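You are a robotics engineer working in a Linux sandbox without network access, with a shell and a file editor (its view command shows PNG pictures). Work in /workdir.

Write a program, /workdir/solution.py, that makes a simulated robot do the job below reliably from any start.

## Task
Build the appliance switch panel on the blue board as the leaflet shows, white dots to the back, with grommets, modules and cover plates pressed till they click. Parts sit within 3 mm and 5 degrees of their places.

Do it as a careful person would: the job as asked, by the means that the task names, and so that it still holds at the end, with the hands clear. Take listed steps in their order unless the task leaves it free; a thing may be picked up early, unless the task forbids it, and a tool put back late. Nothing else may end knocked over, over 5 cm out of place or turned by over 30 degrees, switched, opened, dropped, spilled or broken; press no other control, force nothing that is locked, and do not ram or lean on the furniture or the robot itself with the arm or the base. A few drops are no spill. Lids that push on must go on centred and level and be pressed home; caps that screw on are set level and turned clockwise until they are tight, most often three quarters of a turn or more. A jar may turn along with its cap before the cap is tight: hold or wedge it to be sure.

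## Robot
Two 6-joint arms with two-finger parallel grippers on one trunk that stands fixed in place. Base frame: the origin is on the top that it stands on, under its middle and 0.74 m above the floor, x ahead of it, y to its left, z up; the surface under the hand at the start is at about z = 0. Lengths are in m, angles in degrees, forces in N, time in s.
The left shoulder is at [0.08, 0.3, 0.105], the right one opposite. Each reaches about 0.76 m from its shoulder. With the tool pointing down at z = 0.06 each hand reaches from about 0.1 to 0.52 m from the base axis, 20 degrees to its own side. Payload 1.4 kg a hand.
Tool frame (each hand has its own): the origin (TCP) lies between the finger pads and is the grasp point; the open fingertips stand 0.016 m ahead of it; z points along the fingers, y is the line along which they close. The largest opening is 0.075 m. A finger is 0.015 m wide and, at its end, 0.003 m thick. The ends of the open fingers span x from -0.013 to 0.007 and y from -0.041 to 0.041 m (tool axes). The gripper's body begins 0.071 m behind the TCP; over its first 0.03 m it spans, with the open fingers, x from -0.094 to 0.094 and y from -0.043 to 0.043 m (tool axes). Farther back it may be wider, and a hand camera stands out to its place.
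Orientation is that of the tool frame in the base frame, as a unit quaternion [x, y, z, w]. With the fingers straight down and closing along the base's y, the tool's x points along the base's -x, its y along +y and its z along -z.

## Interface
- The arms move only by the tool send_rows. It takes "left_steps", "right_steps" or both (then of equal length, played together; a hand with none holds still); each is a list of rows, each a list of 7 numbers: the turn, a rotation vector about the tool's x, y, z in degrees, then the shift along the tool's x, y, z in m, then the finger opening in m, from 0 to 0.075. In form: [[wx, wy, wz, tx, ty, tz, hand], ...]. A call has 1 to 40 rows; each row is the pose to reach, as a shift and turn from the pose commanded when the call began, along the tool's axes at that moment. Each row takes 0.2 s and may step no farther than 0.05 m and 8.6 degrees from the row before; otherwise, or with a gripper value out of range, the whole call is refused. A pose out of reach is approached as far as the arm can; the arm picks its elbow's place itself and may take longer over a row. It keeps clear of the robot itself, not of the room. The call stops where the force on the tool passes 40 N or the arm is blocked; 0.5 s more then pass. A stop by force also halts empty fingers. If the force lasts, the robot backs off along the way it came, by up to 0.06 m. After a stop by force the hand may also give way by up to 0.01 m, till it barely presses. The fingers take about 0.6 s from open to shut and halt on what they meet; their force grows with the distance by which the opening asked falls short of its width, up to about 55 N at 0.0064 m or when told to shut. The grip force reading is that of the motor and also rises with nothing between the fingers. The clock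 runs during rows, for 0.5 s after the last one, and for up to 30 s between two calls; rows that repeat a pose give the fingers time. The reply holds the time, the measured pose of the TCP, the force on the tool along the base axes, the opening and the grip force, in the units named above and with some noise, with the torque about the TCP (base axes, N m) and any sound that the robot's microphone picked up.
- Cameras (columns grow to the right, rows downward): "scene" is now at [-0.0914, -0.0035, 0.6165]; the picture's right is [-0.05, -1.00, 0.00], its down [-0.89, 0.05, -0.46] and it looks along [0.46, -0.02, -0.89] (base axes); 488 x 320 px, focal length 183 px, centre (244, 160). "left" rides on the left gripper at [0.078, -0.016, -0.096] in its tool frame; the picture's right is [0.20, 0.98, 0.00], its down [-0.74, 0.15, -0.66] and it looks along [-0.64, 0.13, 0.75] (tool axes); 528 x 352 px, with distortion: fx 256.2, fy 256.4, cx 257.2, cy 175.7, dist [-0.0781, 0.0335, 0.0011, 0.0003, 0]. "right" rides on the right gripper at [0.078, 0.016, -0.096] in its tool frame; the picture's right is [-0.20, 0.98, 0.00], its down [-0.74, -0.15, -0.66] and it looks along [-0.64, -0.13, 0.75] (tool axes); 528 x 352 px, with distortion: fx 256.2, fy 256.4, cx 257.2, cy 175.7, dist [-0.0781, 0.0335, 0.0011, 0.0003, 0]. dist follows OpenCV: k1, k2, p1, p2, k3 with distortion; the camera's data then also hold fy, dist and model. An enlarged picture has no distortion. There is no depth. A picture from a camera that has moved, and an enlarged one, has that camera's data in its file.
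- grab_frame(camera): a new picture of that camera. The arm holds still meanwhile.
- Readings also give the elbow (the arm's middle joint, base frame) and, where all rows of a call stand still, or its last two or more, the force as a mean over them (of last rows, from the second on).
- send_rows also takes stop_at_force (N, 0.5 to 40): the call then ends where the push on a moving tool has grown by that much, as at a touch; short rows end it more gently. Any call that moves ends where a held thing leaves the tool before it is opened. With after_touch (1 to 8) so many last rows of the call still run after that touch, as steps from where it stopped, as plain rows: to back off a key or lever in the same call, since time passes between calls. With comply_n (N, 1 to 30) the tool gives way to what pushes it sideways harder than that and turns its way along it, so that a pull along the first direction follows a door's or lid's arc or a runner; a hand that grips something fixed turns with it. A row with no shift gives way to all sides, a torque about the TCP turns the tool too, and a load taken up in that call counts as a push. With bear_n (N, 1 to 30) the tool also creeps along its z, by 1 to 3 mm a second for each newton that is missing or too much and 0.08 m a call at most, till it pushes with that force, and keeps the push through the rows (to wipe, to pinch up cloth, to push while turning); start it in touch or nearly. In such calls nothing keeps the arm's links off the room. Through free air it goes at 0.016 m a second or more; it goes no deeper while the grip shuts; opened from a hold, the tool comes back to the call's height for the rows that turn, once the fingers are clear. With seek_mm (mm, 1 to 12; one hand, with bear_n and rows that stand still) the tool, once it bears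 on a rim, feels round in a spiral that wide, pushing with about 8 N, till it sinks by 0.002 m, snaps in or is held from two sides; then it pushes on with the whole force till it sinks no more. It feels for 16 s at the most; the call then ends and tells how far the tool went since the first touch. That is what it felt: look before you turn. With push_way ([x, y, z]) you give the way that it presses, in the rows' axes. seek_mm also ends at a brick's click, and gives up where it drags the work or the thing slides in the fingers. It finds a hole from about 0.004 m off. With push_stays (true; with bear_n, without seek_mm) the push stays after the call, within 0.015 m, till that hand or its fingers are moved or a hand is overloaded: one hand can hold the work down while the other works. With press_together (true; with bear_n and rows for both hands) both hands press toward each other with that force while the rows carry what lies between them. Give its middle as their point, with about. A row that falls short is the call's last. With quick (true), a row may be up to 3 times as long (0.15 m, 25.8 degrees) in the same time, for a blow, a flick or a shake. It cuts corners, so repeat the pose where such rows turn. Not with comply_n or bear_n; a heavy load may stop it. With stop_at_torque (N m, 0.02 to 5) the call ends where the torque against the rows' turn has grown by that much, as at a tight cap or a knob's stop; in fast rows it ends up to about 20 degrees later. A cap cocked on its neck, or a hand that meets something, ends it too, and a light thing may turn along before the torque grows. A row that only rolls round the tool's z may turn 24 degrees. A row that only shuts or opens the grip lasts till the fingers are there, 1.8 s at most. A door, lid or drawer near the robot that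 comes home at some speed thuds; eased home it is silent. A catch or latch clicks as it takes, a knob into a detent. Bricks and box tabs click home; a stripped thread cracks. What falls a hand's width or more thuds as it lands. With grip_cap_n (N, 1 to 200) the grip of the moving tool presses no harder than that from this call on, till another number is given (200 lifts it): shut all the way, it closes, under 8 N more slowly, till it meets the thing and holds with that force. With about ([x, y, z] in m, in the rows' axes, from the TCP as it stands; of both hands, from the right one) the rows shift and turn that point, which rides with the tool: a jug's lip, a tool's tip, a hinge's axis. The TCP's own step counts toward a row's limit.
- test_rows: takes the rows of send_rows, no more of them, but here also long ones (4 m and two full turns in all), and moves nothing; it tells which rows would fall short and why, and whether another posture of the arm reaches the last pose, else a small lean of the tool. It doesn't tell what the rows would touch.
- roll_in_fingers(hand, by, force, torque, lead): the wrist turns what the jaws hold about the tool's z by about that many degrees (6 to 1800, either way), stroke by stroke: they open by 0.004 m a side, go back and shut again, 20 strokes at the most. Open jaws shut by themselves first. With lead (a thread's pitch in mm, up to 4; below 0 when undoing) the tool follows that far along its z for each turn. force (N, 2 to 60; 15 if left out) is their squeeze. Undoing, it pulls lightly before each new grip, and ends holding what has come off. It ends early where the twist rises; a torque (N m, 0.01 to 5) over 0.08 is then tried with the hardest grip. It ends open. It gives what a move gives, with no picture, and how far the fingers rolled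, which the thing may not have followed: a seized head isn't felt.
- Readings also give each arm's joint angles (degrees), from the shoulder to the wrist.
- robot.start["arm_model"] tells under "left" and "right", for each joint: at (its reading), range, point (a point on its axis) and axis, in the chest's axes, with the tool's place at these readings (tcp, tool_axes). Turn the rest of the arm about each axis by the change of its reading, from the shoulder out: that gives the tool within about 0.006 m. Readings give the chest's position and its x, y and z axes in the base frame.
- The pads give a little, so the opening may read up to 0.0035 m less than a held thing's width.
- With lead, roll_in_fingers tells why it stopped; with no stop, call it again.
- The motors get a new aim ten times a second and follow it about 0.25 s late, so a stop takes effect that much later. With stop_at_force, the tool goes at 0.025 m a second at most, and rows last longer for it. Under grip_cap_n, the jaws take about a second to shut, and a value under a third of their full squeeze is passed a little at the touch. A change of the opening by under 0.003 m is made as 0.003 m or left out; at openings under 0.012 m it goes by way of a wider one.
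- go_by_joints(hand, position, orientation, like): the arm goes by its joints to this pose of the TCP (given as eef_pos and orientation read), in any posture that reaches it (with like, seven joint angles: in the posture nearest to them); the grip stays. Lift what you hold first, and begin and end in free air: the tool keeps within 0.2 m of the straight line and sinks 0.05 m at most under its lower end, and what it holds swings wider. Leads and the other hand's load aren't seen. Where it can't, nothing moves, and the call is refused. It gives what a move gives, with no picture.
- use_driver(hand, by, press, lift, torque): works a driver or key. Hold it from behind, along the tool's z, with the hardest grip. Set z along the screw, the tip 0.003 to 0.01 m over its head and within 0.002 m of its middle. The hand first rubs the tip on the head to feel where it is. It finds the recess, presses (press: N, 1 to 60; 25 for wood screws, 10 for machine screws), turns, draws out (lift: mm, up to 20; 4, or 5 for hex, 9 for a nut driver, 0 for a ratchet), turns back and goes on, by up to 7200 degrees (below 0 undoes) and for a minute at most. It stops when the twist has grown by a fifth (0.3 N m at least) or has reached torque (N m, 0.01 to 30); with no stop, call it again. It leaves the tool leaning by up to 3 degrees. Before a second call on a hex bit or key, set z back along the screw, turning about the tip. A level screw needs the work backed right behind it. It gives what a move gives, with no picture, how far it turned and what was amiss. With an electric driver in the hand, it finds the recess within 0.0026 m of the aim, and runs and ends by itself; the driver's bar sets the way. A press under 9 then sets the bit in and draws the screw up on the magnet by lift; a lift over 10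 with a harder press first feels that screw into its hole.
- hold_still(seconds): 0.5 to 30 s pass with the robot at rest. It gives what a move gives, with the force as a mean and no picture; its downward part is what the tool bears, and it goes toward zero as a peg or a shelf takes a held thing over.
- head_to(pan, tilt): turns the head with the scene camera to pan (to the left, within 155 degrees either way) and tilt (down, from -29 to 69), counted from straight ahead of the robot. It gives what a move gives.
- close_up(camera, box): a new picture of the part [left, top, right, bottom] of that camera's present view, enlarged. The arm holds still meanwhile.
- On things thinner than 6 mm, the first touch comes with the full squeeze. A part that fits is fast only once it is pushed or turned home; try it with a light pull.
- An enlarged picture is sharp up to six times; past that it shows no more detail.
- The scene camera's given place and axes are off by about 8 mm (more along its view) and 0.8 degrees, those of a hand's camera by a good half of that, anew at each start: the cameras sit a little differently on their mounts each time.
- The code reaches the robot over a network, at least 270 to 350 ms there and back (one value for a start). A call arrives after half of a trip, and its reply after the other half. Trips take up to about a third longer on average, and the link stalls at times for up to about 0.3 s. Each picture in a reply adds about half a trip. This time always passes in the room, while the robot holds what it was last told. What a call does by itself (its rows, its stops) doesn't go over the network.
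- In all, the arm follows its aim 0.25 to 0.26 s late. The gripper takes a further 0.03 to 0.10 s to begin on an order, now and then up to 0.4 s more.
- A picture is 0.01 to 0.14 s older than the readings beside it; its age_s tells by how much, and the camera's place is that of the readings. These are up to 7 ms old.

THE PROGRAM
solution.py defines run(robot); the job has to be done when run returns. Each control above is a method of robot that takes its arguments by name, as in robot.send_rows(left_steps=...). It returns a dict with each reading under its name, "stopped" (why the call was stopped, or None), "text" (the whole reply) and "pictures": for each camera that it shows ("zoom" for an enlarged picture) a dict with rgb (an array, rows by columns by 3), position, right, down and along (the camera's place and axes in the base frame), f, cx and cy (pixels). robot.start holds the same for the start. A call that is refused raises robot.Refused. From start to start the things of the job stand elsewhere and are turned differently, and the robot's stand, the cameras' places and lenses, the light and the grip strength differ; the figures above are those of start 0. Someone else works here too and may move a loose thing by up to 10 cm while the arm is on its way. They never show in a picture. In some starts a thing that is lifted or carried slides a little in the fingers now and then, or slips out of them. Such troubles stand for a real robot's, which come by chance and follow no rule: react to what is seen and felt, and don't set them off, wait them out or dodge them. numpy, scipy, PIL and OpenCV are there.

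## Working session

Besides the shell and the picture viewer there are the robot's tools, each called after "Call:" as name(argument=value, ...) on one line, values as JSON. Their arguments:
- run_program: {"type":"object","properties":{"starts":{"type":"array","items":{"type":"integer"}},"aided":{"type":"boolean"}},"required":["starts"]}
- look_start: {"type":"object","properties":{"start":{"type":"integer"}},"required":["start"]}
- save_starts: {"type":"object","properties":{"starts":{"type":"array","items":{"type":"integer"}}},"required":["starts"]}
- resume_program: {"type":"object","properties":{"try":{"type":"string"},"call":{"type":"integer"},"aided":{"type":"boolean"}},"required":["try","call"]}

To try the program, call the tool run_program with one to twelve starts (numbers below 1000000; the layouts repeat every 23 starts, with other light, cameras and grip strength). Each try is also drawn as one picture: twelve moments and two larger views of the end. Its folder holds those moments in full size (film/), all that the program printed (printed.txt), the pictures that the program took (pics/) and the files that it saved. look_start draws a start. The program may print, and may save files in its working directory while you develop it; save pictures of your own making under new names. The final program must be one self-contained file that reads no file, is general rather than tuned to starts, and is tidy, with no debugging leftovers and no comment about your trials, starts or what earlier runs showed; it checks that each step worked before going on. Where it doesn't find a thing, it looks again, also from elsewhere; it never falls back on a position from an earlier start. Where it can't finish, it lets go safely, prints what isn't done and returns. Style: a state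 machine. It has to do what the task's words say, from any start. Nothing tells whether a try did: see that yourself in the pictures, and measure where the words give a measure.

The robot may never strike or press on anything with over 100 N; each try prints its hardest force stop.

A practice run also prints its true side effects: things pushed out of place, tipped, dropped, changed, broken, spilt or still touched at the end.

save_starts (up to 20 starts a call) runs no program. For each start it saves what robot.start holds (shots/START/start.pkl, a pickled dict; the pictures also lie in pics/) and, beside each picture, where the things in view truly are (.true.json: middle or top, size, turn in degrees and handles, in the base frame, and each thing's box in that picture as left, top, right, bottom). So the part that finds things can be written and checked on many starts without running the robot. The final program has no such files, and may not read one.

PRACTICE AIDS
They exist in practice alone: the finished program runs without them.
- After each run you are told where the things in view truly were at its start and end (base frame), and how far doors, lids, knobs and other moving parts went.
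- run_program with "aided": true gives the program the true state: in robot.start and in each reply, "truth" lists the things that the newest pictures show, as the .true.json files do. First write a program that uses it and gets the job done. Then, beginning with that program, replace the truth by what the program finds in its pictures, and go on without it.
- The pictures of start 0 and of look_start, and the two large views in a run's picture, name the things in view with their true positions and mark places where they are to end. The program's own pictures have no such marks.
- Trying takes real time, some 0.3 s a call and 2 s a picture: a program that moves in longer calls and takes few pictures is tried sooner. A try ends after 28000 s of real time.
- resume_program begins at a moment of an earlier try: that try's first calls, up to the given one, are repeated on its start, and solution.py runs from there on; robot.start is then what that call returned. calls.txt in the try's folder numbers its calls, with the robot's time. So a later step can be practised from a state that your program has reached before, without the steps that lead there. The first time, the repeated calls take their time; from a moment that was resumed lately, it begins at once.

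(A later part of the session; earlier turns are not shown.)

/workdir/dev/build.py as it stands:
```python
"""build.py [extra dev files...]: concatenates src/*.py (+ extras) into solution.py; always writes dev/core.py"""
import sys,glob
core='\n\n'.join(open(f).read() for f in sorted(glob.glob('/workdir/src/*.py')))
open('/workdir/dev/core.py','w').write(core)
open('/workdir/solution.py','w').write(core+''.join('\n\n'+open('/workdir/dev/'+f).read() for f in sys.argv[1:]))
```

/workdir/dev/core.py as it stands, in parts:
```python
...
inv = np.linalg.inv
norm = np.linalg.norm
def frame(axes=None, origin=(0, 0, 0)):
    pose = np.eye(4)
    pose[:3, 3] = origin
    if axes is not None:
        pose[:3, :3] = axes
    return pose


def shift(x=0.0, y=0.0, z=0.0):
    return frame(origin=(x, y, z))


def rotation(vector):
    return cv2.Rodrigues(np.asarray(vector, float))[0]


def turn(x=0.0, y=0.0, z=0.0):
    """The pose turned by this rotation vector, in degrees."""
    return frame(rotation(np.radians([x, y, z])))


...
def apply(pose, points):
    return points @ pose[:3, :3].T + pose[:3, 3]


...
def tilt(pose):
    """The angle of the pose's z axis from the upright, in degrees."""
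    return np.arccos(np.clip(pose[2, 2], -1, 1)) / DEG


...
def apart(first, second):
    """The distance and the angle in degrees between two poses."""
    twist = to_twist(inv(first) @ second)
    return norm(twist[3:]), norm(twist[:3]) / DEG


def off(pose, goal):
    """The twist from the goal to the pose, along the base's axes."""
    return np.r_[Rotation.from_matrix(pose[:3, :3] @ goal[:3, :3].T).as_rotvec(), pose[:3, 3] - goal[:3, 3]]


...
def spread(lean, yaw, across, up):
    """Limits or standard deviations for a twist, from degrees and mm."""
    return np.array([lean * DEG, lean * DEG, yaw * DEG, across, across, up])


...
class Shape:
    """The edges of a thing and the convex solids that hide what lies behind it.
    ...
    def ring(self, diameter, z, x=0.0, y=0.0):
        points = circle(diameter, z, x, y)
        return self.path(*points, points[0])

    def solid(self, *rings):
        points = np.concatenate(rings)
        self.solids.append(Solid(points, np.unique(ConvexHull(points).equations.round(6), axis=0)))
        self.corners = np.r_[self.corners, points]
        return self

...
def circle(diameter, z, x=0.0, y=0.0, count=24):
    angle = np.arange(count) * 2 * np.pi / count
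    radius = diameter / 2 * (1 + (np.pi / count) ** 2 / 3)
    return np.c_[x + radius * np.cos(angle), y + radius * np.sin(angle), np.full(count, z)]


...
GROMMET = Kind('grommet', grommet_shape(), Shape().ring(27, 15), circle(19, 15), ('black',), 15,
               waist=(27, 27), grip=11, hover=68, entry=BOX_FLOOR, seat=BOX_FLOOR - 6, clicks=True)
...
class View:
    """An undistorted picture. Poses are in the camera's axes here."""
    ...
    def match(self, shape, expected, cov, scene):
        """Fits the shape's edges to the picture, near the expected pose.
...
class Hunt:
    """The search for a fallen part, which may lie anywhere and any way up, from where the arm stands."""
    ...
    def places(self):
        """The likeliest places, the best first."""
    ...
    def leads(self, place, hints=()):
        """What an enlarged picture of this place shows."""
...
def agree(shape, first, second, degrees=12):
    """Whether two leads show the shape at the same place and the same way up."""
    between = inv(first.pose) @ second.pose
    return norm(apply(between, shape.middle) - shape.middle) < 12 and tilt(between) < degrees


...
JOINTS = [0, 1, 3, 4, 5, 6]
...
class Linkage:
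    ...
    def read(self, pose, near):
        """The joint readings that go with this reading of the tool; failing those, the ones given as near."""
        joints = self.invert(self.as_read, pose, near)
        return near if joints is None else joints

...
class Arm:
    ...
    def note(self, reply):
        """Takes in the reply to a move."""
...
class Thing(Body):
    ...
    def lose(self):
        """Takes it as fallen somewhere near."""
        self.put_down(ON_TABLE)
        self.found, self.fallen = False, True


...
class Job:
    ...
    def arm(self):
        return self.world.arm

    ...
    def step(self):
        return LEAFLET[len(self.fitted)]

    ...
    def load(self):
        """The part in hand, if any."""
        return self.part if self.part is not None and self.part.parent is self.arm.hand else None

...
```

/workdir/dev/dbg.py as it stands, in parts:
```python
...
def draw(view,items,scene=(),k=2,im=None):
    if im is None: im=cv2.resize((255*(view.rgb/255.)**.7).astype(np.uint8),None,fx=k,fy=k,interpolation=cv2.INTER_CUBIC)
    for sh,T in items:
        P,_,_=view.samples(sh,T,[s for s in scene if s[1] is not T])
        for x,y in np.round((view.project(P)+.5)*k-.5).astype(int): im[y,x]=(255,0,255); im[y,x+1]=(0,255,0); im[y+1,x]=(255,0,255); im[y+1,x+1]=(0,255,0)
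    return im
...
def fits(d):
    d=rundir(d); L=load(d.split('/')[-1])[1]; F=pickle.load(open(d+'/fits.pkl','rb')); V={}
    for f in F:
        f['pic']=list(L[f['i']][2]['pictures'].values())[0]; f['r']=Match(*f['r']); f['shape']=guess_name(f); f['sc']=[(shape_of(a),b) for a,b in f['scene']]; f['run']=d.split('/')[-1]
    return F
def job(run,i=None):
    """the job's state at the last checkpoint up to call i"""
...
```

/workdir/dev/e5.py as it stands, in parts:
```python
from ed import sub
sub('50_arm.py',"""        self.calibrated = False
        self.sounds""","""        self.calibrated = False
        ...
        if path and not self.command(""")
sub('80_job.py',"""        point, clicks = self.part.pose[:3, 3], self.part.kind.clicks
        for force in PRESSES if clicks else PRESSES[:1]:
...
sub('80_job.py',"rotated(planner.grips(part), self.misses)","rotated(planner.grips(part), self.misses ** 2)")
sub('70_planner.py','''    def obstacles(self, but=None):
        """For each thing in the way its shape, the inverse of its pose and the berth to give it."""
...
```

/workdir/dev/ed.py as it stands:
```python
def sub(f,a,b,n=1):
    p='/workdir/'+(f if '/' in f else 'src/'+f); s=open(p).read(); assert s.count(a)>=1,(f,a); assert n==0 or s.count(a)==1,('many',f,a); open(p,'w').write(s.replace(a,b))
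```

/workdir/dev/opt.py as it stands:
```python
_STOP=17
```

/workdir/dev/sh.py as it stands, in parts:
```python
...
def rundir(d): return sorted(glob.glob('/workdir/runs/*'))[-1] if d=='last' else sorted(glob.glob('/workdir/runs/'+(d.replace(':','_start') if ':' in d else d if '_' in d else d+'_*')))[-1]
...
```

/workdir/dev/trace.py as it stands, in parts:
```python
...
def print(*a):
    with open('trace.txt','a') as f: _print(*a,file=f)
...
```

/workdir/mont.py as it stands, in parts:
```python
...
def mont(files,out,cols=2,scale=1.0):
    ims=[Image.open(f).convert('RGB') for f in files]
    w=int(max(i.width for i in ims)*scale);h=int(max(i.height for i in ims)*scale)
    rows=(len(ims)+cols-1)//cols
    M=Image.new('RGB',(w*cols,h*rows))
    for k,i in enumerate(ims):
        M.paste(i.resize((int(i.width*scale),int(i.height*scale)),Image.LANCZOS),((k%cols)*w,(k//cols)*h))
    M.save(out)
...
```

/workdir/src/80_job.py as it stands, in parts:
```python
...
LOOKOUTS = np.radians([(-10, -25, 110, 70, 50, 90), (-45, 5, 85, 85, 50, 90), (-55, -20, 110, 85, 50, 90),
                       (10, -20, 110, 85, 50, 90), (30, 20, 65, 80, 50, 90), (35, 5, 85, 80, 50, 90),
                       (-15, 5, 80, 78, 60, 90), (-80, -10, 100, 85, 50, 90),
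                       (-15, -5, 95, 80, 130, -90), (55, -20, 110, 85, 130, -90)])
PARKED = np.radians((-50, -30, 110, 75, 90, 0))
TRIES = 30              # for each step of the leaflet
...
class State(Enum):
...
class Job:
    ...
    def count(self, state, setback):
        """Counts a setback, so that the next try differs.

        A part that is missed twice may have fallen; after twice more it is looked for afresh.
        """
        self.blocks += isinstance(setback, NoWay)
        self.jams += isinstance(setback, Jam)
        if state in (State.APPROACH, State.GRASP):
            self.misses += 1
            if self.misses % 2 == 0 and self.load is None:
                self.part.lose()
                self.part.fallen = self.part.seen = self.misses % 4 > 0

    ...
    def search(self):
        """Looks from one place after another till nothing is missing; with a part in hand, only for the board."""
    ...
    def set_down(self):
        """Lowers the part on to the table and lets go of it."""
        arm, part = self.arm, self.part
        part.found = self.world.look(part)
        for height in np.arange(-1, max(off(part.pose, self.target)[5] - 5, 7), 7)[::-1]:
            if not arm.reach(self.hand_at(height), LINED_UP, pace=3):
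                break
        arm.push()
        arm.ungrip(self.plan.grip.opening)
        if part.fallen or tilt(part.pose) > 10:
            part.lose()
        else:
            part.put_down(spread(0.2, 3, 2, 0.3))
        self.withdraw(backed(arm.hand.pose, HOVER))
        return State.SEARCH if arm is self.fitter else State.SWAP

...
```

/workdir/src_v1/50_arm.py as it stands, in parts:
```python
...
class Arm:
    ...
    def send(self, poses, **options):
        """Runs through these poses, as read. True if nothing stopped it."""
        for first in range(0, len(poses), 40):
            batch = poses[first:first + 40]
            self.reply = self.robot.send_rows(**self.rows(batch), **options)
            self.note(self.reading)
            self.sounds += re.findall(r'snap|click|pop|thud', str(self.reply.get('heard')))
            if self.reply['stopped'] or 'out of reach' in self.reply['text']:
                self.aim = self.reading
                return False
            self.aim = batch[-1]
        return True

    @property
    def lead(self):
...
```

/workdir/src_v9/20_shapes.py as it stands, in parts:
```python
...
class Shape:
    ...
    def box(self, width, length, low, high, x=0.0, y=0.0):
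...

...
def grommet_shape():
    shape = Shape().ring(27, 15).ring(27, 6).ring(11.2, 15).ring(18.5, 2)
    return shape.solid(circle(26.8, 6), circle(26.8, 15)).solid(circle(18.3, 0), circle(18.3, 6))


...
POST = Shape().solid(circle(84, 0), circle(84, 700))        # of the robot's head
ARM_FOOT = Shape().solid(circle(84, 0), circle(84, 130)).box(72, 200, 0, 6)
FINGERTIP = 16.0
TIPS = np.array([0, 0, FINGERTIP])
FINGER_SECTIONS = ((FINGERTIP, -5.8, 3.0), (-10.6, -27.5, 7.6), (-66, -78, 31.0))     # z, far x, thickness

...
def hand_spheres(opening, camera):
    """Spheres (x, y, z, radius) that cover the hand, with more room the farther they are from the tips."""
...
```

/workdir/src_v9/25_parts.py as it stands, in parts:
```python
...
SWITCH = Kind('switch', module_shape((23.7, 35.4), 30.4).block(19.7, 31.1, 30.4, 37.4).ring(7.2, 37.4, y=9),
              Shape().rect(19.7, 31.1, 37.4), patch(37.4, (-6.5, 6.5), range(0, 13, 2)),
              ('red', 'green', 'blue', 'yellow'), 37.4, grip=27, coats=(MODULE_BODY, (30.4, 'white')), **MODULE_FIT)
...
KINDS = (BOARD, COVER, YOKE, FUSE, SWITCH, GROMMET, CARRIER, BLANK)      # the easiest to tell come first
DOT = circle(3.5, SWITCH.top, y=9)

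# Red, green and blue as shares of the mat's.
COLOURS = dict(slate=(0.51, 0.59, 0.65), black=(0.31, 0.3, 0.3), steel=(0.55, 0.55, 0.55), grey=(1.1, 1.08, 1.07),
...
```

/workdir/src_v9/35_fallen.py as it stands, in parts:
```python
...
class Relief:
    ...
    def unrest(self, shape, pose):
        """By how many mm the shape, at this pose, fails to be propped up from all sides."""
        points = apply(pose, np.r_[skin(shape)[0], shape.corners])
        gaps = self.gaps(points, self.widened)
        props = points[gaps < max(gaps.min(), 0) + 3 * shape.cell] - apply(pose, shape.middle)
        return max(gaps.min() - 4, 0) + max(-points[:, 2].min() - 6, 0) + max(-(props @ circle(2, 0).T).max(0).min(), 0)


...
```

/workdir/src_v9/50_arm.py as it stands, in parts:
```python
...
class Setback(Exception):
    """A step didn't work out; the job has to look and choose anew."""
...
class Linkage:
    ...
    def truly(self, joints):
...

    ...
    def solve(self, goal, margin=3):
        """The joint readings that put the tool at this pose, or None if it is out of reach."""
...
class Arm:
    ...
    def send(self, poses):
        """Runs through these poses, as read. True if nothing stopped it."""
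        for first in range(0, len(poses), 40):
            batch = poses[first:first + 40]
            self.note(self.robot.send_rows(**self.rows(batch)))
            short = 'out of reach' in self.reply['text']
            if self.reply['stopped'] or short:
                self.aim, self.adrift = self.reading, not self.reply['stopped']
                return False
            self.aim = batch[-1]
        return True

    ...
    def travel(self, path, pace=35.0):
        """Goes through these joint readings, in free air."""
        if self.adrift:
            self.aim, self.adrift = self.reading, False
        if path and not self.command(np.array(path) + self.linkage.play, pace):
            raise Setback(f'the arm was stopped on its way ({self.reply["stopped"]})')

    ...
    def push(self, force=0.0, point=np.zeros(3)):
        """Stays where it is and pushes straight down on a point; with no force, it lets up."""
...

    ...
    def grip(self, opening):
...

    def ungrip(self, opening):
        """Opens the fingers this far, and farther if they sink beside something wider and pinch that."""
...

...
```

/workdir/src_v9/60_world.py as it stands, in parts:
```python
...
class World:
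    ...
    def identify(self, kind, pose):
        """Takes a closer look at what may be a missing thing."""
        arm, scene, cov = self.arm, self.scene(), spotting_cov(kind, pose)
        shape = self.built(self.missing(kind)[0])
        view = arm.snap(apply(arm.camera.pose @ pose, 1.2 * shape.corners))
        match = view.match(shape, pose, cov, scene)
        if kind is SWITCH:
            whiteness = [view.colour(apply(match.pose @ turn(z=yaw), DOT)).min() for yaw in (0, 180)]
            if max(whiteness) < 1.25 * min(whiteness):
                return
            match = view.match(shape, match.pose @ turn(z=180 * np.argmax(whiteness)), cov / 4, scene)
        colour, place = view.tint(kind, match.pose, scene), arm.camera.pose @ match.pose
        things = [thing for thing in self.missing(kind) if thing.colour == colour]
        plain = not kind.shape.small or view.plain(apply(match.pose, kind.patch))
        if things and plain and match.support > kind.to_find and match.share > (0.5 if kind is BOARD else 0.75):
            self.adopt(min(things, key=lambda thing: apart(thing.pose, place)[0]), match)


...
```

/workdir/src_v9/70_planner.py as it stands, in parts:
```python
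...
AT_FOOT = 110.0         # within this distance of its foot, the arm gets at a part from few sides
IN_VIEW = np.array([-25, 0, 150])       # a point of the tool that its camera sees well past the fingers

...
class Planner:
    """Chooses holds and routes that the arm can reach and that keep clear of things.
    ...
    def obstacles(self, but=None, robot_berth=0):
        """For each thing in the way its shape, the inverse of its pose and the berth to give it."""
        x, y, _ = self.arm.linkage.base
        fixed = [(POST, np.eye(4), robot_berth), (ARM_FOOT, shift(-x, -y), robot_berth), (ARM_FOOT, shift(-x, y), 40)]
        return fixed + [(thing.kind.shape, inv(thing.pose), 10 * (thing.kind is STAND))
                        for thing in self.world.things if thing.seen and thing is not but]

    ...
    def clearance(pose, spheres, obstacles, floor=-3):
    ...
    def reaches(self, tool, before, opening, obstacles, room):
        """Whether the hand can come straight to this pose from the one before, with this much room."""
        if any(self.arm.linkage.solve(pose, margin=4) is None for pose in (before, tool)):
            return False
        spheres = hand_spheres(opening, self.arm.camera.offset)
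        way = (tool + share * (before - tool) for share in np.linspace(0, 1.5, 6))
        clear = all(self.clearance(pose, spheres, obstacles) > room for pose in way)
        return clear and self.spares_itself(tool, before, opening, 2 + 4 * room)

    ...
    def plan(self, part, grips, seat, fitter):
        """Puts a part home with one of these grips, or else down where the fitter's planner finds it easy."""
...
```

View /workdir/pics/m.png

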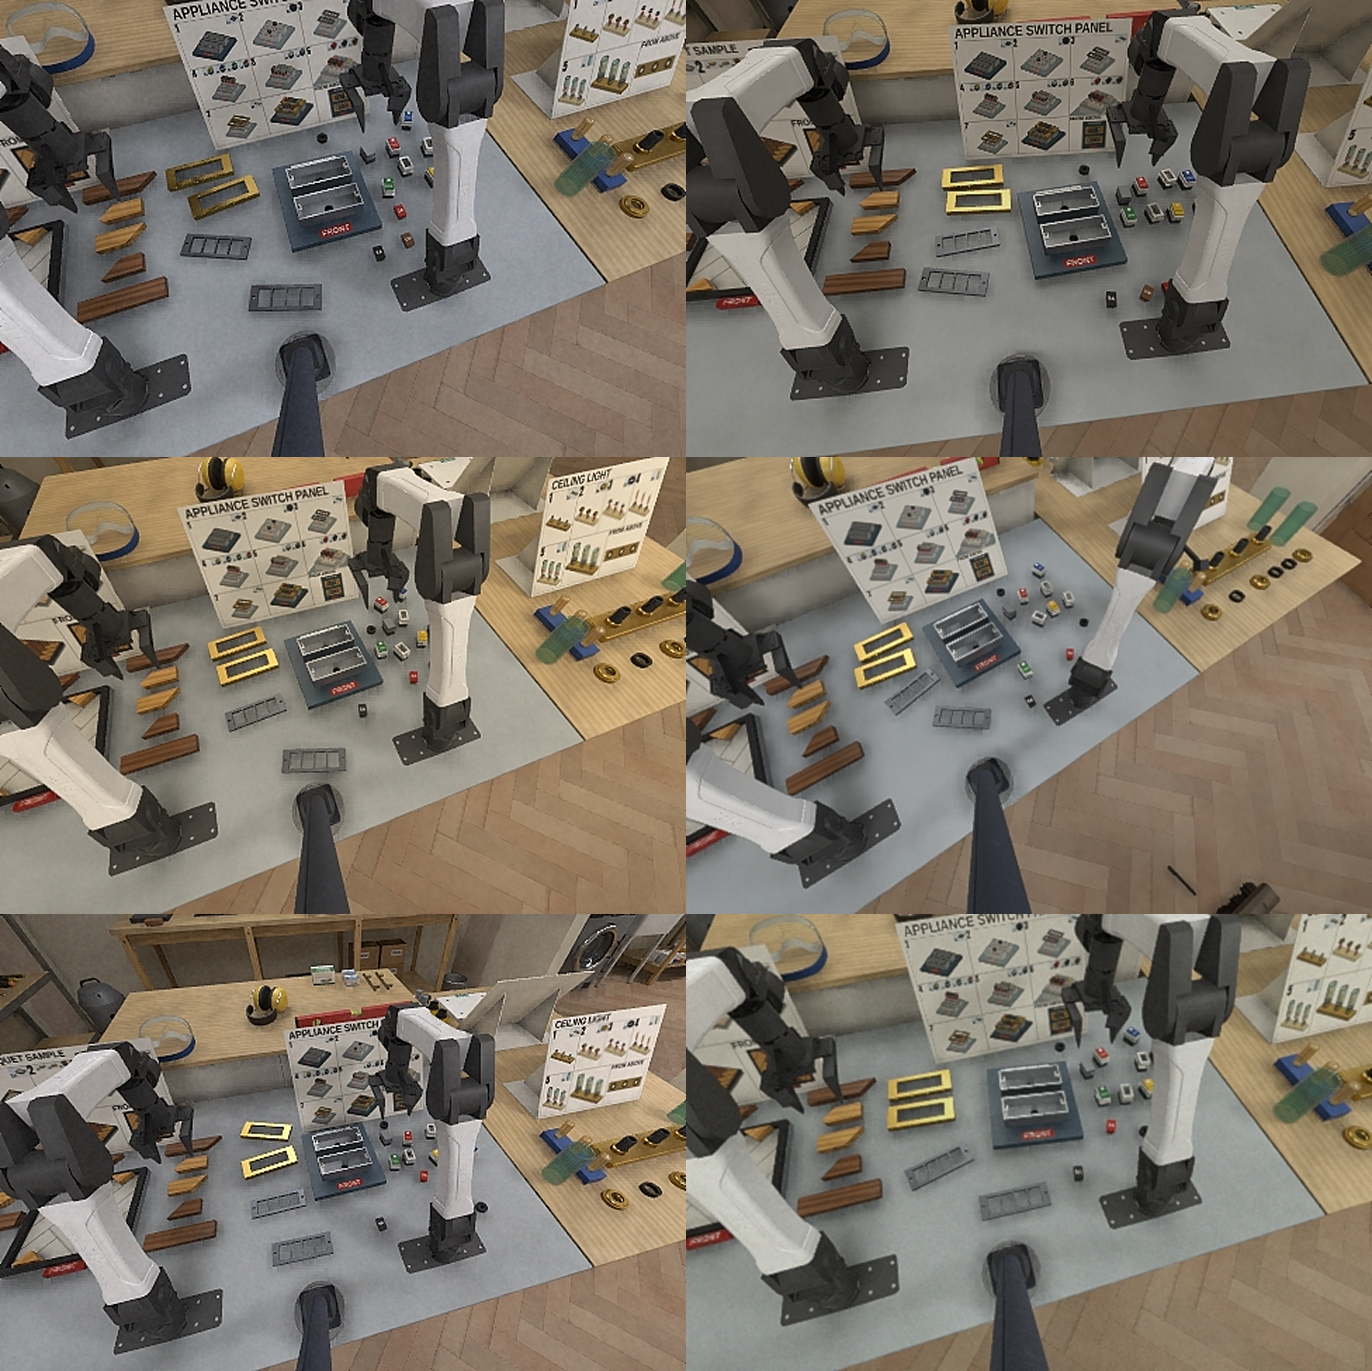

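```bash
cd /workdir/dev; export OMP_NUM_THREADS=1; python3 - <<'E'
from dbg import *
st,L=load('042_start161')
J=job('042:161',376); K=J.fitter.linkage
def pts(joints):
    pose=np.eye(4); out=[]
    for axis,point,angle in zip(K.axes,K.points,joints-K.zero):
        out.append(apply(pose,point)); t=rotation(axis*angle); pose=pose@frame(t,point-t@point)
    return np.array(out+[(pose@K.home)[:3,3]])
for i in (365,366,371,372):
    j=np.radians(L[i][2]['right_joint angles'])[JOINTS]; print(i,np.degrees(j)); print(pts(j))
k=L[367][1]; A=frame(Rotation.from_quat(k['orientation']).as_matrix(),1e3*np.array(k['position'])); j=K.read(A,j); print('aim',np.degrees(j)); print(pts(j))
print(np.degrees(K.limits))
for t in J.world.things: print(t,t.pose[:3,3].round())
E
grep -n "leant" -B8 -A3 ../runs/026_start6/trace.txt | cut -c1-220
```

```text
365 [-45.8   3.8 116.3  84.4  91.9  -1.5]
[[  59.8  -300.     64.2 ]
 [  73.79 -314.29  105.1 ]
 [  86.   -326.85  368.6 ]
 [ 254.68 -500.33  297.61]
 [ 258.34 -504.17  213.96]
 [ 222.27 -468.74  198.16]
 [ 152.56 -404.9    97.34]]
366 [-70.1  18.5 113.8  60.4  57.1  58.6]
[[  59.8  -300.     64.2 ]
 [  66.67 -318.78  105.1 ]
 [  95.19 -397.59  355.53]
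 [ 170.57 -605.87  235.01]
 [ 178.11 -626.85  154.21]
 [ 180.86 -577.99  133.93]
 [ 263.16 -503.47   51.64]]
371 [-69.7  19.6 114.3  61.   56.4  59. ]
[[  59.8  -300.     64.2 ]
 [  66.8  -318.74  105.1 ]
 [  97.53 -401.83  353.88]
 [ 173.17 -606.35  227.21]
 [ 179.77 -624.35  145.62]
 [ 182.28 -574.71  127.31]
 [ 264.33 -496.82   47.93]]
372 [-69.6  18.7 113.8  60.6  56.4  58.7]
[[  59.8  -300.     64.2 ]
 [  66.83 -318.72  105.1 ]
 [  96.34 -398.09  355.24]
 [ 173.39 -605.31  233.94]
 [ 180.92 -625.7   152.99]
 [ 183.55 -576.61  133.26]
 [ 266.17 -500.78   52.49]]
aim [-70.07  21.14 115.09  61.16  56.67  58.88]
[[  59.8  -300.     64.2 ]
 [  66.68 -318.78  105.1 ]
 [  99.13 -408.33  351.41]
 [ 171.62 -608.32  215.99]
 [ 176.9  -623.02  133.65]
 [ 179.33 -572.72  117.25]
 [ 260.22 -492.11   39.41]]
[[-148.  173.]
 [ -88.  118.]
 [  30.  175.]
 [ -88.   88.]
 [   2.  178.]
 [-118.  118.]]
slate board [ 315. -134.    0.]
white leaflet [ 544. -128.    0.]
black grommet [ 493. -183.   -0.]
black grommet [ 276. -491.    0.]
steel yoke [120.   7.  -0.]
steel yoke [275. 120.   0.]
red switch [ 397. -339.    0.]
green switch [ 287. -279.    0.]
blue switch [ 471. -412.   -0.]
yellow switch [ 282. -393.    0.]
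grey blank [ 399. -272.   -0.]
white fuse [ 332. -343.    0.]
white fuse [ 325. -488.   -0.]
white fuse [ 369. -422.    0.]
brown carrier [ 152. -268.   -0.]
black carrier [ 144. -199.   -0.]
red carrier [ 221. -281.   -0.]
brass cover [394.  85.  -0.]
brass cover [485. 129.  -0.]
199-[641 t1057] release F [25]
200-   >> 642 stopped in row 3 (right hand): the held thing left the tool; the commanded pose is now the measured one
201-[643 t1060] check 
202-[643 t1060] choose 
203-[646 t1060] approach brown carrier at [ 142. -396.   -0.] side -90 lean 0
204-APPROACH: the brown carrier is not where it was
205-[650 t1066] recover 
206-[651 t1072] search 
207:   >> 659 the right upper arm leant on something, up to 8 N | stopped in row 11 (right hand): the held thing left the tool; the commanded pose is now the measured one
208-SEARCH: the arm was stopped on its way (stopped in row 11 (right hand): the held thing left the tool; the commanded pose is now the measured one)
209-[660 t1088] recover 
210-[661 t1089] search 
```

```bash
cd /workdir/dev; export OMP_NUM_THREADS=1; ls *.py | tr '\n' ' '; cat > hre.py <<'E'
"""hre.py RUN kind first_call...: replays single Hunt.best views"""
from dbg import *
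import core
run=sys.argv[1]; st,L=load(rundir(run).split('/')[-1])
starts=[i for i,(n,k,r,t) in enumerate(L) if t=='hunt' and n=='close_up' and k['box'][2]-k['box'][0]>520 and L[i-1][0]!='close_up']
for i0 in starts[:int(sys.argv[2])]:
    C=pickle.load(open(rundir(run)+'/chk.pkl','rb')); c=[k for k in C if k[0]<=i0][-1][0]
    J=job(run,i0); arm=J.arm
    for n,k,r,t in L[c:i0]:
        if n in('send_rows','go_by_joints'): arm.note(r)
    part=[t for t in J.world.things if t not in J.fitted and t.kind is J.step.kind and t.colour==J.step.colour]; part=min(part,key=lambda p:p.found); part.lose()
    pics=[]; i=i0
    while L[i][0]=='close_up': pics.append(L[i][2]['pictures']['zoom']); i+=1
    def snap(points=None):
        if points is None: p=pics[0]
        else:
            m=apply(inv(arm.camera.pose),points).mean(0)
            p=min(pics[1:],key=lambda p:norm(p['f']*m[:2]/m[2]+(p['cx'],p['cy'])-(264,176)))
        return View({**p,'rgb':p['rgb']})
    arm.snap=snap
    H=Hunt(J.world,part); pl=H.places()[0]; le=H.leads(pl,[])
    le.sort(key=lambda l:-l.score); out=[]
    for l in le:
        if not any(agree(H.shape,l,o,6) for o in out): out.append(l)
    print(i0,' | '.join('%.2f t%.0f z%.1f s%.2f'%(l.score,tilt(l.pose),apply(l.pose,H.shape.corners)[:,2].min(),l.match.support) for l in out[:5]))
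E
python3 hre.py 042:161 6
```

```text
anch.py ba.py ba2.py ba3.py brief.py build.py cal1.py cal5.py cal6.py core.py core_old.py cover.py cover2.py db.py db2.py db3.py dbg.py dd.py drop.py drop2.py e1.py e2.py e3.py e4.py e5.py e6.py ed.py ev.py fakechk.py fing.py fr1.py h1.py h2.py h3.py h4.py js.py kin0.py lay.py leaf.py leaf2.py lg.py mod0.py mot0.py mot1.py nf.py opt.py ov.py pr.py pw.py r1.py rec.py rel.py rp.py selfan.py selfan2.py selfmap.py selfmap2.py selfmap3.py sh.py show.py skew.py stiff.py sup.py t1.py t10.py t11.py t12.py t13.py t14.py t15.py t16.py t17.py t18.py t19.py t2.py t3.py t4.py t5.py t6.py t7.py t8.py t9.py trace.py truth.py vis0.py x1.py x10.py x11.py x2.py x3.py x4.py x5.py x6.py x7.py x8.py x9.py 465 2.41 t1 z-5.8 s0.85
473 2.53 t1 z-6.0 s0.82 | 2.34 t18 z-2.7 s0.77
511 2.45 t1 z-6.3 s0.81
519 2.49 t1 z-6.9 s0.80 | 2.39 t18 z-2.6 s0.75 | 2.33 t19 z-1.4 s0.69 | 2.24 t6 z-1.8 s0.60 | 2.20 t13 z-5.6 s0.57
551 2.50 t0 z-6.1 s0.82 | 2.30 t18 z-2.1 s0.78
559 2.49 t1 z-6.7 s0.79 | 2.32 t20 z-1.6 s0.71 | 2.18 t11 z-4.5 s0.56 | 2.18 t22 z-2.5 s0.55 | 2.17 t16 z-2.0 s0.53
```

```bash
cd /workdir/dev; export OMP_NUM_THREADS=1; python3 - <<'E'
from dbg import *
st,L=load('042_start161')
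ims=[]
for i in (379,386,469,477,483,490):
    if L[i][0]!='close_up': 
        i=[j for j in range(i,i+5) if L[j][0]=='close_up'][0]
    m=L[i][2]['pictures']['zoom']['rgb']; m=(255*np.clip(m/140.,0,1)**.55).astype(np.uint8).copy(); cv2.putText(m,str(i),(4,22),0,.7,(255,0,255),2); ims.append(m)
mont(ims,3,1)
E
```

```text
(no output)
```

View /workdir/pics/m.png

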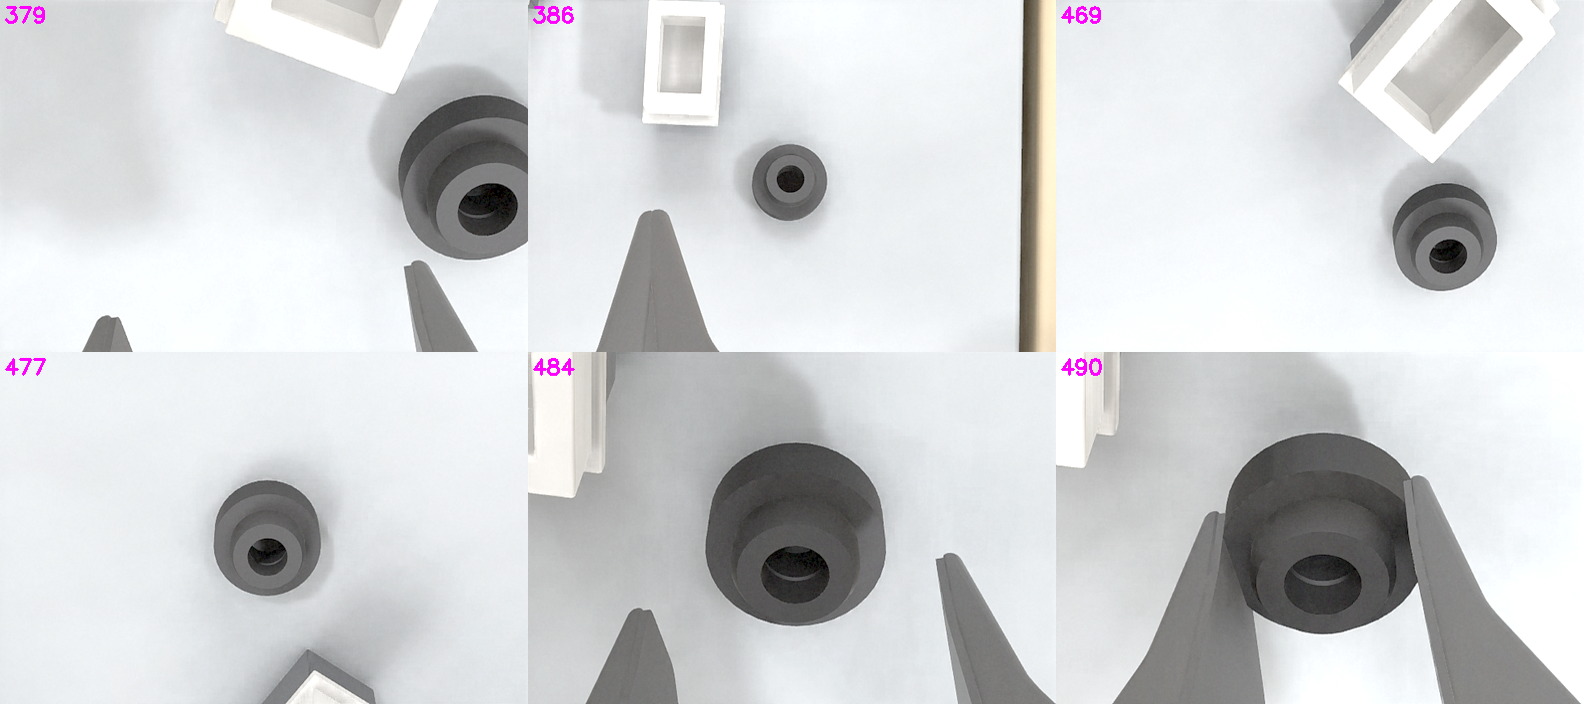

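```bash
cd /workdir/dev; export OMP_NUM_THREADS=1; python3 - <<'E'
from dbg import *
F=fits('042:161')
def G(d1,d2,root):
    s=Shape().ring(27,15).ring(27,6).ring(11.2,15).ring(18.5,2).ring(d1,0).ring(d2,0)
    if root: s.ring(root,6)
    return s.solid(circle(26.8,6),circle(26.8,15)).solid(circle(18.3,0),circle(18.3,6))
sel={}
for f in F:
    if f['i'] in (481,482,483,484,485,486,528,529,530,531) and f['shape']=='grommet' and f['r'].support>.6: sel.setdefault(f['i'],f)
print(list(sel))
V={i:View({**f['pic'],'rgb':f['pic']['rgb']}) for i,f in sel.items()}
def ev(sh):
    out=[]
    for i,f in sel.items():
        p=f['r'].pose@shift(z=21)@turn(x=180); m=V[i].match(sh,p,np.diag(spread(2,1,1,1.5)**2),f['sc']); out.append(m.support)
    return np.array(out),m
print('upright',[round(f['r'].support,2) for f in sel.values()])
for d1 in (15.5,16,16.5,17): print('end',d1,ev(G(d1,9.9,0))[0])
for d2 in (9.3,9.6,9.9,10.3,11.2): print('bore',d2,ev(G(16.5,d2,0))[0])
for r in (18.4,18.8): print('root',r,ev(G(16.5,9.9,r))[0])
sh=G(16.5,9.9,18.5); ims=[]
for i,f in list(sel.items())[:3]:
    p=f['r'].pose@shift(z=21)@turn(x=180); m=V[i].match(sh,p,np.diag(spread(2,1,1,1.5)**2),f['sc']); ims.append(draw(V[i],[(sh,m.pose)],f['sc']))
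mont(ims,3,1)
E
```

```text
[481, 484, 486, 529, 531]
upright [np.float64(0.82), np.float64(0.74), np.float64(0.74), np.float64(0.7), np.float64(0.72)]
end 15.5 [0.69 0.65 0.66 0.64 0.64]
end 16 [0.74 0.69 0.69 0.67 0.68]
end 16.5 [0.81 0.75 0.75 0.73 0.74]
end 17 [0.85 0.78 0.78 0.75 0.76]
bore 9.3 [0.78 0.71 0.71 0.69 0.7 ]
bore 9.6 [0.8  0.74 0.74 0.72 0.72]
bore 9.9 [0.81 0.75 0.75 0.73 0.74]
bore 10.3 [0.79 0.73 0.73 0.71 0.72]
bore 11.2 [0.71 0.65 0.65 0.63 0.64]
root 18.4 [0.79 0.72 0.72 0.69 0.7 ]
root 18.8 [0.8  0.72 0.73 0.7  0.71]
```

View /workdir/pics/m.png

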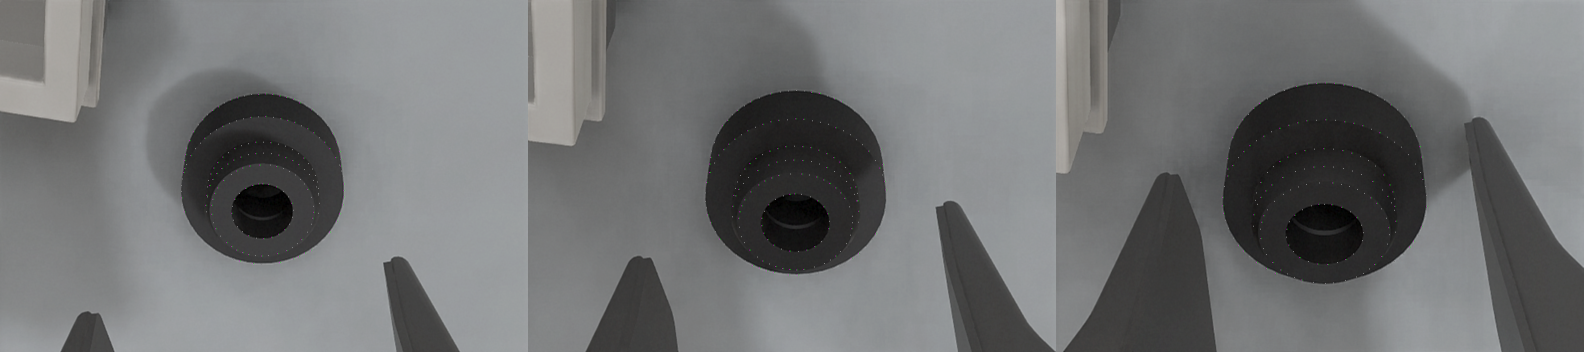

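```bash
cd /workdir/dev; export OMP_NUM_THREADS=1; python3 - <<'E'
from dbg import *
F=fits('042:161')
def G(d1,d2,lip=2):
    s=Shape().ring(27,15).ring(27,6).ring(11.2,15).ring(d1,0).ring(d2,0)
    if lip: s.ring(18.5,lip)
    return s.solid(circle(26.8,6),circle(26.8,15)).solid(circle(18.3,0),circle(18.3,6))
sel={}
for f in F:
    if f['i'] in (481,482,483,484,485,486,528,529,530,531) and f['shape']=='grommet' and f['r'].support>.6: sel.setdefault(f['i'],f)
V={i:View({**f['pic'],'rgb':f['pic']['rgb']}) for i,f in sel.items()}
def ev(sh):
    return np.array([V[i].match(sh,f['r'].pose@shift(z=21)@turn(x=180),np.diag(spread(2,1,1,1.5)**2),f['sc']).support for i,f in sel.items()])
for d1 in (17,17.3,17.6,18): print('end',d1,ev(G(d1,9.9)))
for d2 in (9.7,10,10.2): print('bore',d2,ev(G(17.2,d2)))
for l in (0,1,1.5,2.5,3,6): print('lip',l,ev(G(17.2,10,l)))
E
```

```text
end 17 [0.85 0.79 0.78 0.75 0.76]
end 17.3 [0.84 0.78 0.77 0.75 0.76]
end 17.6 [0.81 0.76 0.76 0.73 0.74]
end 18 [0.77 0.74 0.72 0.7  0.71]
bore 9.7 [0.84 0.78 0.77 0.74 0.75]
bore 10 [0.85 0.78 0.78 0.75 0.76]
bore 10.2 [0.84 0.78 0.77 0.75 0.76]
lip 0 [0.93 0.86 0.85 0.82 0.83]
lip 1 [0.84 0.78 0.78 0.75 0.76]
lip 1.5 [0.84 0.78 0.78 0.76 0.75]
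lip 2.5 [0.85 0.78 0.78 0.75 0.76]
lip 3 [0.85 0.78 0.78 0.75 0.76]
lip 6 [0.89 0.81 0.81 0.77 0.78]
```

```bash
cd /workdir/dev; export OMP_NUM_THREADS=1; python3 - <<'E'
from dbg import *
new=Shape().ring(27,15).ring(27,6).ring(11.2,15).ring(17.1,0).ring(10,0).solid(circle(26.8,6),circle(26.8,15)).solid(circle(17,0),circle(18.3,2),circle(18.3,6))
R=[]
for run in ('042:130','042:131','042:141','042:142','042:143','042:144','042:152'):
    for f in fits(run):
        if f['shape']=='grommet' and f['r'].support>.4:
            v=View({**f['pic'],'rgb':f['pic']['rgb']}); m=v.match(new,f['pose'],f['cov'],f['sc'])
            R.append((f['r'].support,m.support,*apart(m.pose,f['r'].pose)))
R=np.array(R); print(len(R)); g=R[:,0]>.65
print('good',g.sum(),R[g].mean(0),np.percentile(R[g,1]-R[g,0],[0,2,50,98]),np.percentile(R[g,2:],[50,98,100],axis=0))
print('poor',(~g).sum(),R[~g].mean(0),np.percentile(R[~g,1]-R[~g,0],[0,2,50,98,100]))
E
```

```text
381
good 334 [0.82 0.73 0.44 0.04] [-0.9  -0.84  0.    0.  ] [[0.   0.  ]
 [4.78 0.54]
 [7.52 0.84]]
poor 47 [0.49 0.48 0.12 0.02] [-0.27 -0.26  0.    0.04  0.04]
```

```bash
cd /workdir/dev; export OMP_NUM_THREADS=1; python3 - <<'E'
from dbg import *
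new=Shape().ring(27,15).ring(27,6).ring(11.2,15).ring(17.1,0).ring(10,0).solid(circle(26.8,6),circle(26.8,15)).solid(circle(17,0),circle(18.3,2),circle(18.3,6))
R=[]
for run in ('042:130','042:131','042:141','042:142','042:143','042:144','042:152'):
    for f in fits(run):
        if f['shape']=='grommet' and f['r'].support>.4:
            v=View({**f['pic'],'rgb':f['pic']['rgb']}); o=v.match(GROMMET.shape,f['pose'],f['cov'],f['sc']); m=v.match(new,f['pose'],f['cov'],f['sc'])
            R.append((o.support,m.support,*apart(m.pose,o.pose)))
            if abs(o.support-m.support)>.08: print(run,f['i'],f['by'],'%.2f %.2f %.2f'%(f['r'].support,o.support,m.support),o.share,m.share)
R=np.array(R); print(len(R)); g=R[:,0]>.65
print('good',g.sum(),R[g].mean(0),np.percentile(R[g,1]-R[g,0],[0,2,50,98]),np.percentile(R[g,2:],[50,98,100],axis=0))
E
```

```text
042:144 78 fit<review 0.91 0.39 0.29 0.625 0.625
381
good 289 [0.83 0.83 0.   0.  ] [-0.  0.  0.  0.] [[0.   0.  ]
 [0.   0.  ]
 [0.54 0.14]]
```

```bash
cd /workdir/dev; export OMP_NUM_THREADS=1; python3 - <<'E'
from ed import sub
sub('20_shapes.py',""".ring(11.2, 15).ring(18.5, 2)
    return shape.solid(circle(26.8, 6), circle(26.8, 15)).solid(circle(18.3, 0), circle(18.3, 6))""",""".ring(11.2, 15).ring(17.1, 0).ring(10, 0)
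    return shape.solid(circle(26.8, 6), circle(26.8, 15)).solid(circle(17, 0), circle(18.3, 2), circle(18.3, 6))""")
E
python3 build.py rec.py opt.py trace.py; python3 hre.py 042:161 10
```

```text
465 2.47 t180 z0.3 s0.92 | 2.01 t161 z-0.0 s0.59
473 2.61 t180 z0.0 s0.94 | 2.47 t1 z-6.2 s0.82
511 2.59 t180 z-0.2 s0.94 | 2.39 t1 z-6.5 s0.82
519 2.60 t180 z0.1 s0.93 | 2.38 t2 z-6.2 s0.76
551 2.58 t180 z-0.2 s0.93 | 2.40 t1 z-6.4 s0.81
559 2.62 t180 z0.0 s0.93 | 2.40 t1 z-6.5 s0.78 | 2.18 t16 z-0.5 s0.66 | 2.14 t9 z-4.7 s0.57 | 2.13 t22 z-2.5 s0.55
590 2.58 t180 z-0.1 s0.92 | 2.21 t162 z1.3 s0.68 | 2.18 t18 z-1.1 s0.68 | 2.15 t9 z-5.8 s0.62
598 2.62 t180 z-0.1 s0.93 | 2.26 t163 z1.3 s0.65
631 2.58 t180 z-0.5 s0.93 | 2.21 t162 z1.6 s0.68
639 2.64 t180 z-0.2 s0.94
```

```bash
cd /workdir/dev; export OMP_NUM_THREADS=1; python3 - <<'E'
from ed import sub
sub('35_fallen.py',"max(-points[:, 2].min() - 6, 0)","max(-points[:, 2].min() - 4, 0)")
sub('60_world.py',"""        colour, place = view.tint""","""        if kind is GROMMET and view.match(shape, match.pose @ ON_ITS_HEAD, cov / 4, scene).support > match.support:
            return
        colour, place = view.tint""")
sub('25_parts.py',"""DOT = circle(3.5, SWITCH.top, y=9)
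""","""DOT = circle(3.5, SWITCH.top, y=9)
ON_ITS_HEAD = shift(z=21) @ turn(x=180)         # a grommet turned over about its flange, which looks much the same
""")
sub('20_shapes.py',"""FINGERTIP = 16.0
TIPS = np.array([0, 0, FINGERTIP])
""","""NEXT_BENCH = Shape().box(900, 400, 0, 135, x=300, y=-870)       # with the things that stand on it
FINGERTIP = 16.0
TIPS, WRIST = np.array([0, 0, FINGERTIP]), np.array([-43, 0, -165])
""")
sub('70_planner.py',"""        fixed = [(POST, np.eye(4), robot_berth), (ARM_FOOT, shift(-x, -y), robot_berth), (ARM_FOOT, shift(-x, y), 40)]
""","""        fixed = [(POST, np.eye(4), robot_berth), (ARM_FOOT, shift(-x, -y), robot_berth), (ARM_FOOT, shift(-x, y), 40),
                 (NEXT_BENCH, np.eye(4), 0)]
""")
sub('70_planner.py',"""        if any(self.arm.linkage.solve(pose, margin=4) is None for pose in (before, tool)):
            return False
""","""        if (apply(tool, WRIST)[1:] < WRIST_LIMIT).all():
            return False
        if any(self.arm.linkage.solve(pose, margin=4) is None for pose in (before, tool)):
            return False
""")
sub('70_planner.py',"""IN_VIEW = ""","""WRIST_LIMIT = (-550, 185)       # y and z; with the wrist beyond both, its motor may meet the things on the next bench
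IN_VIEW = """)
sub('50_arm.py',"""            short = 'out of reach' in self.reply['text']
            if self.reply['stopped'] or short:
""","""            if self.reply['stopped'] or re.search('out of reach|leant on', self.reply['text']):
""")
sub('50_arm.py',"""            raise Setback(f'the arm was stopped on its way ({self.reply["stopped"]})')""","""            raise Setback(f'the arm was held up on its way ({self.reply["stopped"] or "it fell short"})')""")
sub('80_job.py',"""        self.blocks += isinstance(setback, NoWay)
""","""        self.blocks += isinstance(setback, NoWay) or state in (State.CARRY, State.SET_DOWN)
""")
sub('80_job.py',"""        arm.push()
        arm.ungrip(self.plan.grip.opening)
""","""        arm.push()
        if part.found and off(part.pose, self.target)[5] > 12 and self.blocks < 4 and self.tries <= TRIES:
            raise Setback(f'the {part} does not get down to the table')
        arm.ungrip(self.plan.grip.opening)
""")
E
python3 build.py rec.py opt.py trace.py; cat rp.py | head -40; python3 - <<'E'
from dbg import *
J=job('042:161',54); K=J.fitter.linkage; sp=hand_spheres(75,J.fitter.camera.offset)
for l in list(LOOKOUTS)+[PARKED]:
    p=K.truly(l)[0]; print(np.degrees(l),p[:3,3].round(),apply(p,WRIST).round(),round(Planner.clearance(p,sp,[(NEXT_BENCH,np.eye(4),0)],-1e3)))
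R=[]
for run in ('042:130','042:131','042:141','042:142','042:143','042:144','042:152','042:153','042:154','042:162','042:161','038:126','038:127','038:128','038:129'):
    for f in fits(run):
        if f['shape']=='grommet' and f['by'].startswith('identify') and f['r'].support>.5:
            v=View({**f['pic'],'rgb':f['pic']['rgb']}); o=v.match(GROMMET.shape,f['pose'],f['cov'],f['sc']); m=v.match(GROMMET.shape,o.pose@ON_ITS_HEAD,f['cov']/4,f['sc'])
            print(run,f['i'],'%.2f %.2f'%(o.support,m.support),end=' | ')
E
```

```text
"""replays logged replies into a checkpointed job"""
from dbg import *
from t12 import mock
class Replay:
    def __init__(s,run,i):
        s.J=job(run,i); mock(s.J); s.st,s.L=load(rundir(run).split('/')[-1]); s.i=i
    def to(s,j):
        a=s.J.arm
        while s.i<=j:
            n,k,r,t=s.L[s.i]; s.i+=1
            if n=='send_rows': a.reply=r; a.note(a.reading)
            if n=='close_up': p=r['pictures']['zoom']; a.note(camera_reading(p)@inv(a.mount)); v=p
        v=View(v); a.snap=lambda *x:v
        return v
    def pics(s,b): return [(i,s.L[i][3]) for i in range(s.i,b) if s.L[i][0]=='close_up']
if __name__=='__main__':
  ims=[]
  for run,a,b in(('025:13',696,780),('025:1',718,770),('025:1',630,672)):
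    R=Replay(run,a); J=R.J; J.choose(); W=J.world; print(run,J.part)
    for i,tag in R.pics(b):
        v=R.to(i); t0=time.time()
        if tag=='approach': W.confirm(v,J.part)
        elif tag=='grasp':
            J.part.attach(J.arm.hand,inv(J.plan.grip.hold),SLID); W.confirm(v,J.part,SLID)
        elif tag in('align','insert'):
            m=W.fit(v,J.board); e=J.watch(); C=J.board.seen_from(J.part)[2]
            print(i,tag,e*U,'sup %.2f share %.2f'%(m.support,m.share),np.sqrt(np.diag(C))*U,'%.2fs'%(time.time()-t0))
            if i in(735,777,741,767): ims.append(draw(v,[(W.built(J.board),J.board.seen_from(J.arm.camera)[0])],W.scene(J.board)))
  mont(ims,2,1.2)
[-10. -25. 110.  70.  50.  90.] [ 294. -197.  269.] [ 231. -327.  360.] 291
[-45.   5.  85.  85.  50.  90.] [ 370. -411.  258.] [ 267. -505.  356.] 129
[-55. -20. 110.  85.  50.  90.] [ 280. -372.  243.] [ 162. -447.  341.] 177
[ 10. -20. 110.  85.  50.  90.] [ 215. -128.  241.] [ 233. -264.  342.] 353
[30. 20. 65. 80. 50. 90.] [321.  21. 266.] [ 370. -110.  364.] 508
[35.  5. 85. 80. 50. 90.] [231.  -1. 257.] [ 297. -122.  357.] 496
[-15.   5.  80.  78.  60.  90.] [ 413. -266.  263.] [ 350. -373.  380.] 249
[-80. -10. 100.  85.  50.  90.] [ 237. -503.  254.] [  99. -523.  351.] 112
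[-15.  -5.  95.  80. 130. -90.] [ 282. -503.  259.] [ 302. -365.  358.] 142
[ 55. -20. 110.  85. 130. -90.] [ 277. -225.  243.] [ 158. -151.  340.] 394
[-50. -30. 110.  75.  90.   0.] [ 172. -433.  199.] [ 151. -414.  367.] 151
042:130 11 0.91 0.69 | 042:130 81 0.87 0.70 | 042:131 11 0.87 0.63 | 042:131 60 0.87 0.62 | 042:141 19 0.84 0.63 | 042:141 34 0.86 0.68 | 042:141 47 0.86 0.69 | 042:142 13 0.84 0.65 | 042:142 66 0.79 0.62 | 042:143 16 0.86 0.69 | 042:143 76 0.86 0.68 | 042:144 19 0.86 0.66 | 042:144 44 0.85 0.65 | 042:152 12 0.90 0.66 | 042:152 86 0.85 0.69 | 042:153 11 0.87 0.66 | 042:153 78 0.85 0.64 | 042:153 143 0.86 0.67 | 042:154 11 0.87 0.65 | 042:154 66 0.84 0.63 | 042:162 19 0.85 0.61 | 042:162 44 0.86 0.67 | 042:162 45 0.85 0.67 | 042:161 13 0.87 0.67 | 042:161 26 0.89 0.66 | 042:161 386 0.79 0.91 | 042:161 391 0.82 0.93 | 042:161 400 0.81 0.92 | 038:126 31 0.87 0.64 | 038:126 80 0.85 0.66 | 038:126 91 0.86 0.64 | 038:126 98 0.85 0.65 | 038:127 12 0.88 0.66 | 038:127 29 0.89 0.64 | 038:128 9 0.90 0.70 | 038:128 78 0.87 0.68 | 038:129 12 0.88 0.65 | 038:129 65 0.87 0.64 | 038:129 82 0.87 0.62 | 
```

```bash
cd /workdir/dev; export OMP_NUM_THREADS=1; python3 - <<'E'
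from ed import sub
sub('50_arm.py',"""            if self.reply['stopped'] or re.search('out of reach|leant on', self.reply['text']):
                self.aim, self.adrift = self.reading, not self.reply['stopped']
                return False
            self.aim = batch[-1]
""","""            if self.reply['stopped'] or 'out of reach' in self.reply['text']:
                self.aim, self.adrift = self.reading, not self.reply['stopped']
                return False
            self.aim = batch[-1]
            if 'leant on' in self.reply['text']:
                return False
""")
sub('50_arm.py','''True if nothing stopped it."""''','''True if nothing stopped it or stood in the arm's way."""''')
sub('50_arm.py','''f'the arm was held up on its way ({self.reply["stopped"] or "it fell short"})\'''','''self.reply['stopped'] or 'the arm was held up on its way\'''')
E
grep -l "_RESUME" *.py *.sh 2>/dev/null; grep -n "_RESUME" *.py | grep -v "^trace\|^core" | cut -c1-260; sed -n 460,466p ../runs/042_start161/calls.txt | cut -c1-120; head -3 ../runs/042_start161/calls.txt | cut -c1-200
```

```text
drop2.py
trace.py
drop2.py:5:    if _RESUME: steps={s for s in steps if s>len(J.fitted)}
460 399.1 s send_rows
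461 401.8 s send_rows
462 403.3 s send_rows
463 404.0 s test_rows
464 410.5 s send_rows
465 411.6 s go_by_joints
466 412.0 s close_up
1 3.5 s send_rows
2 7.4 s send_rows
3 8.0 s test_rows
```

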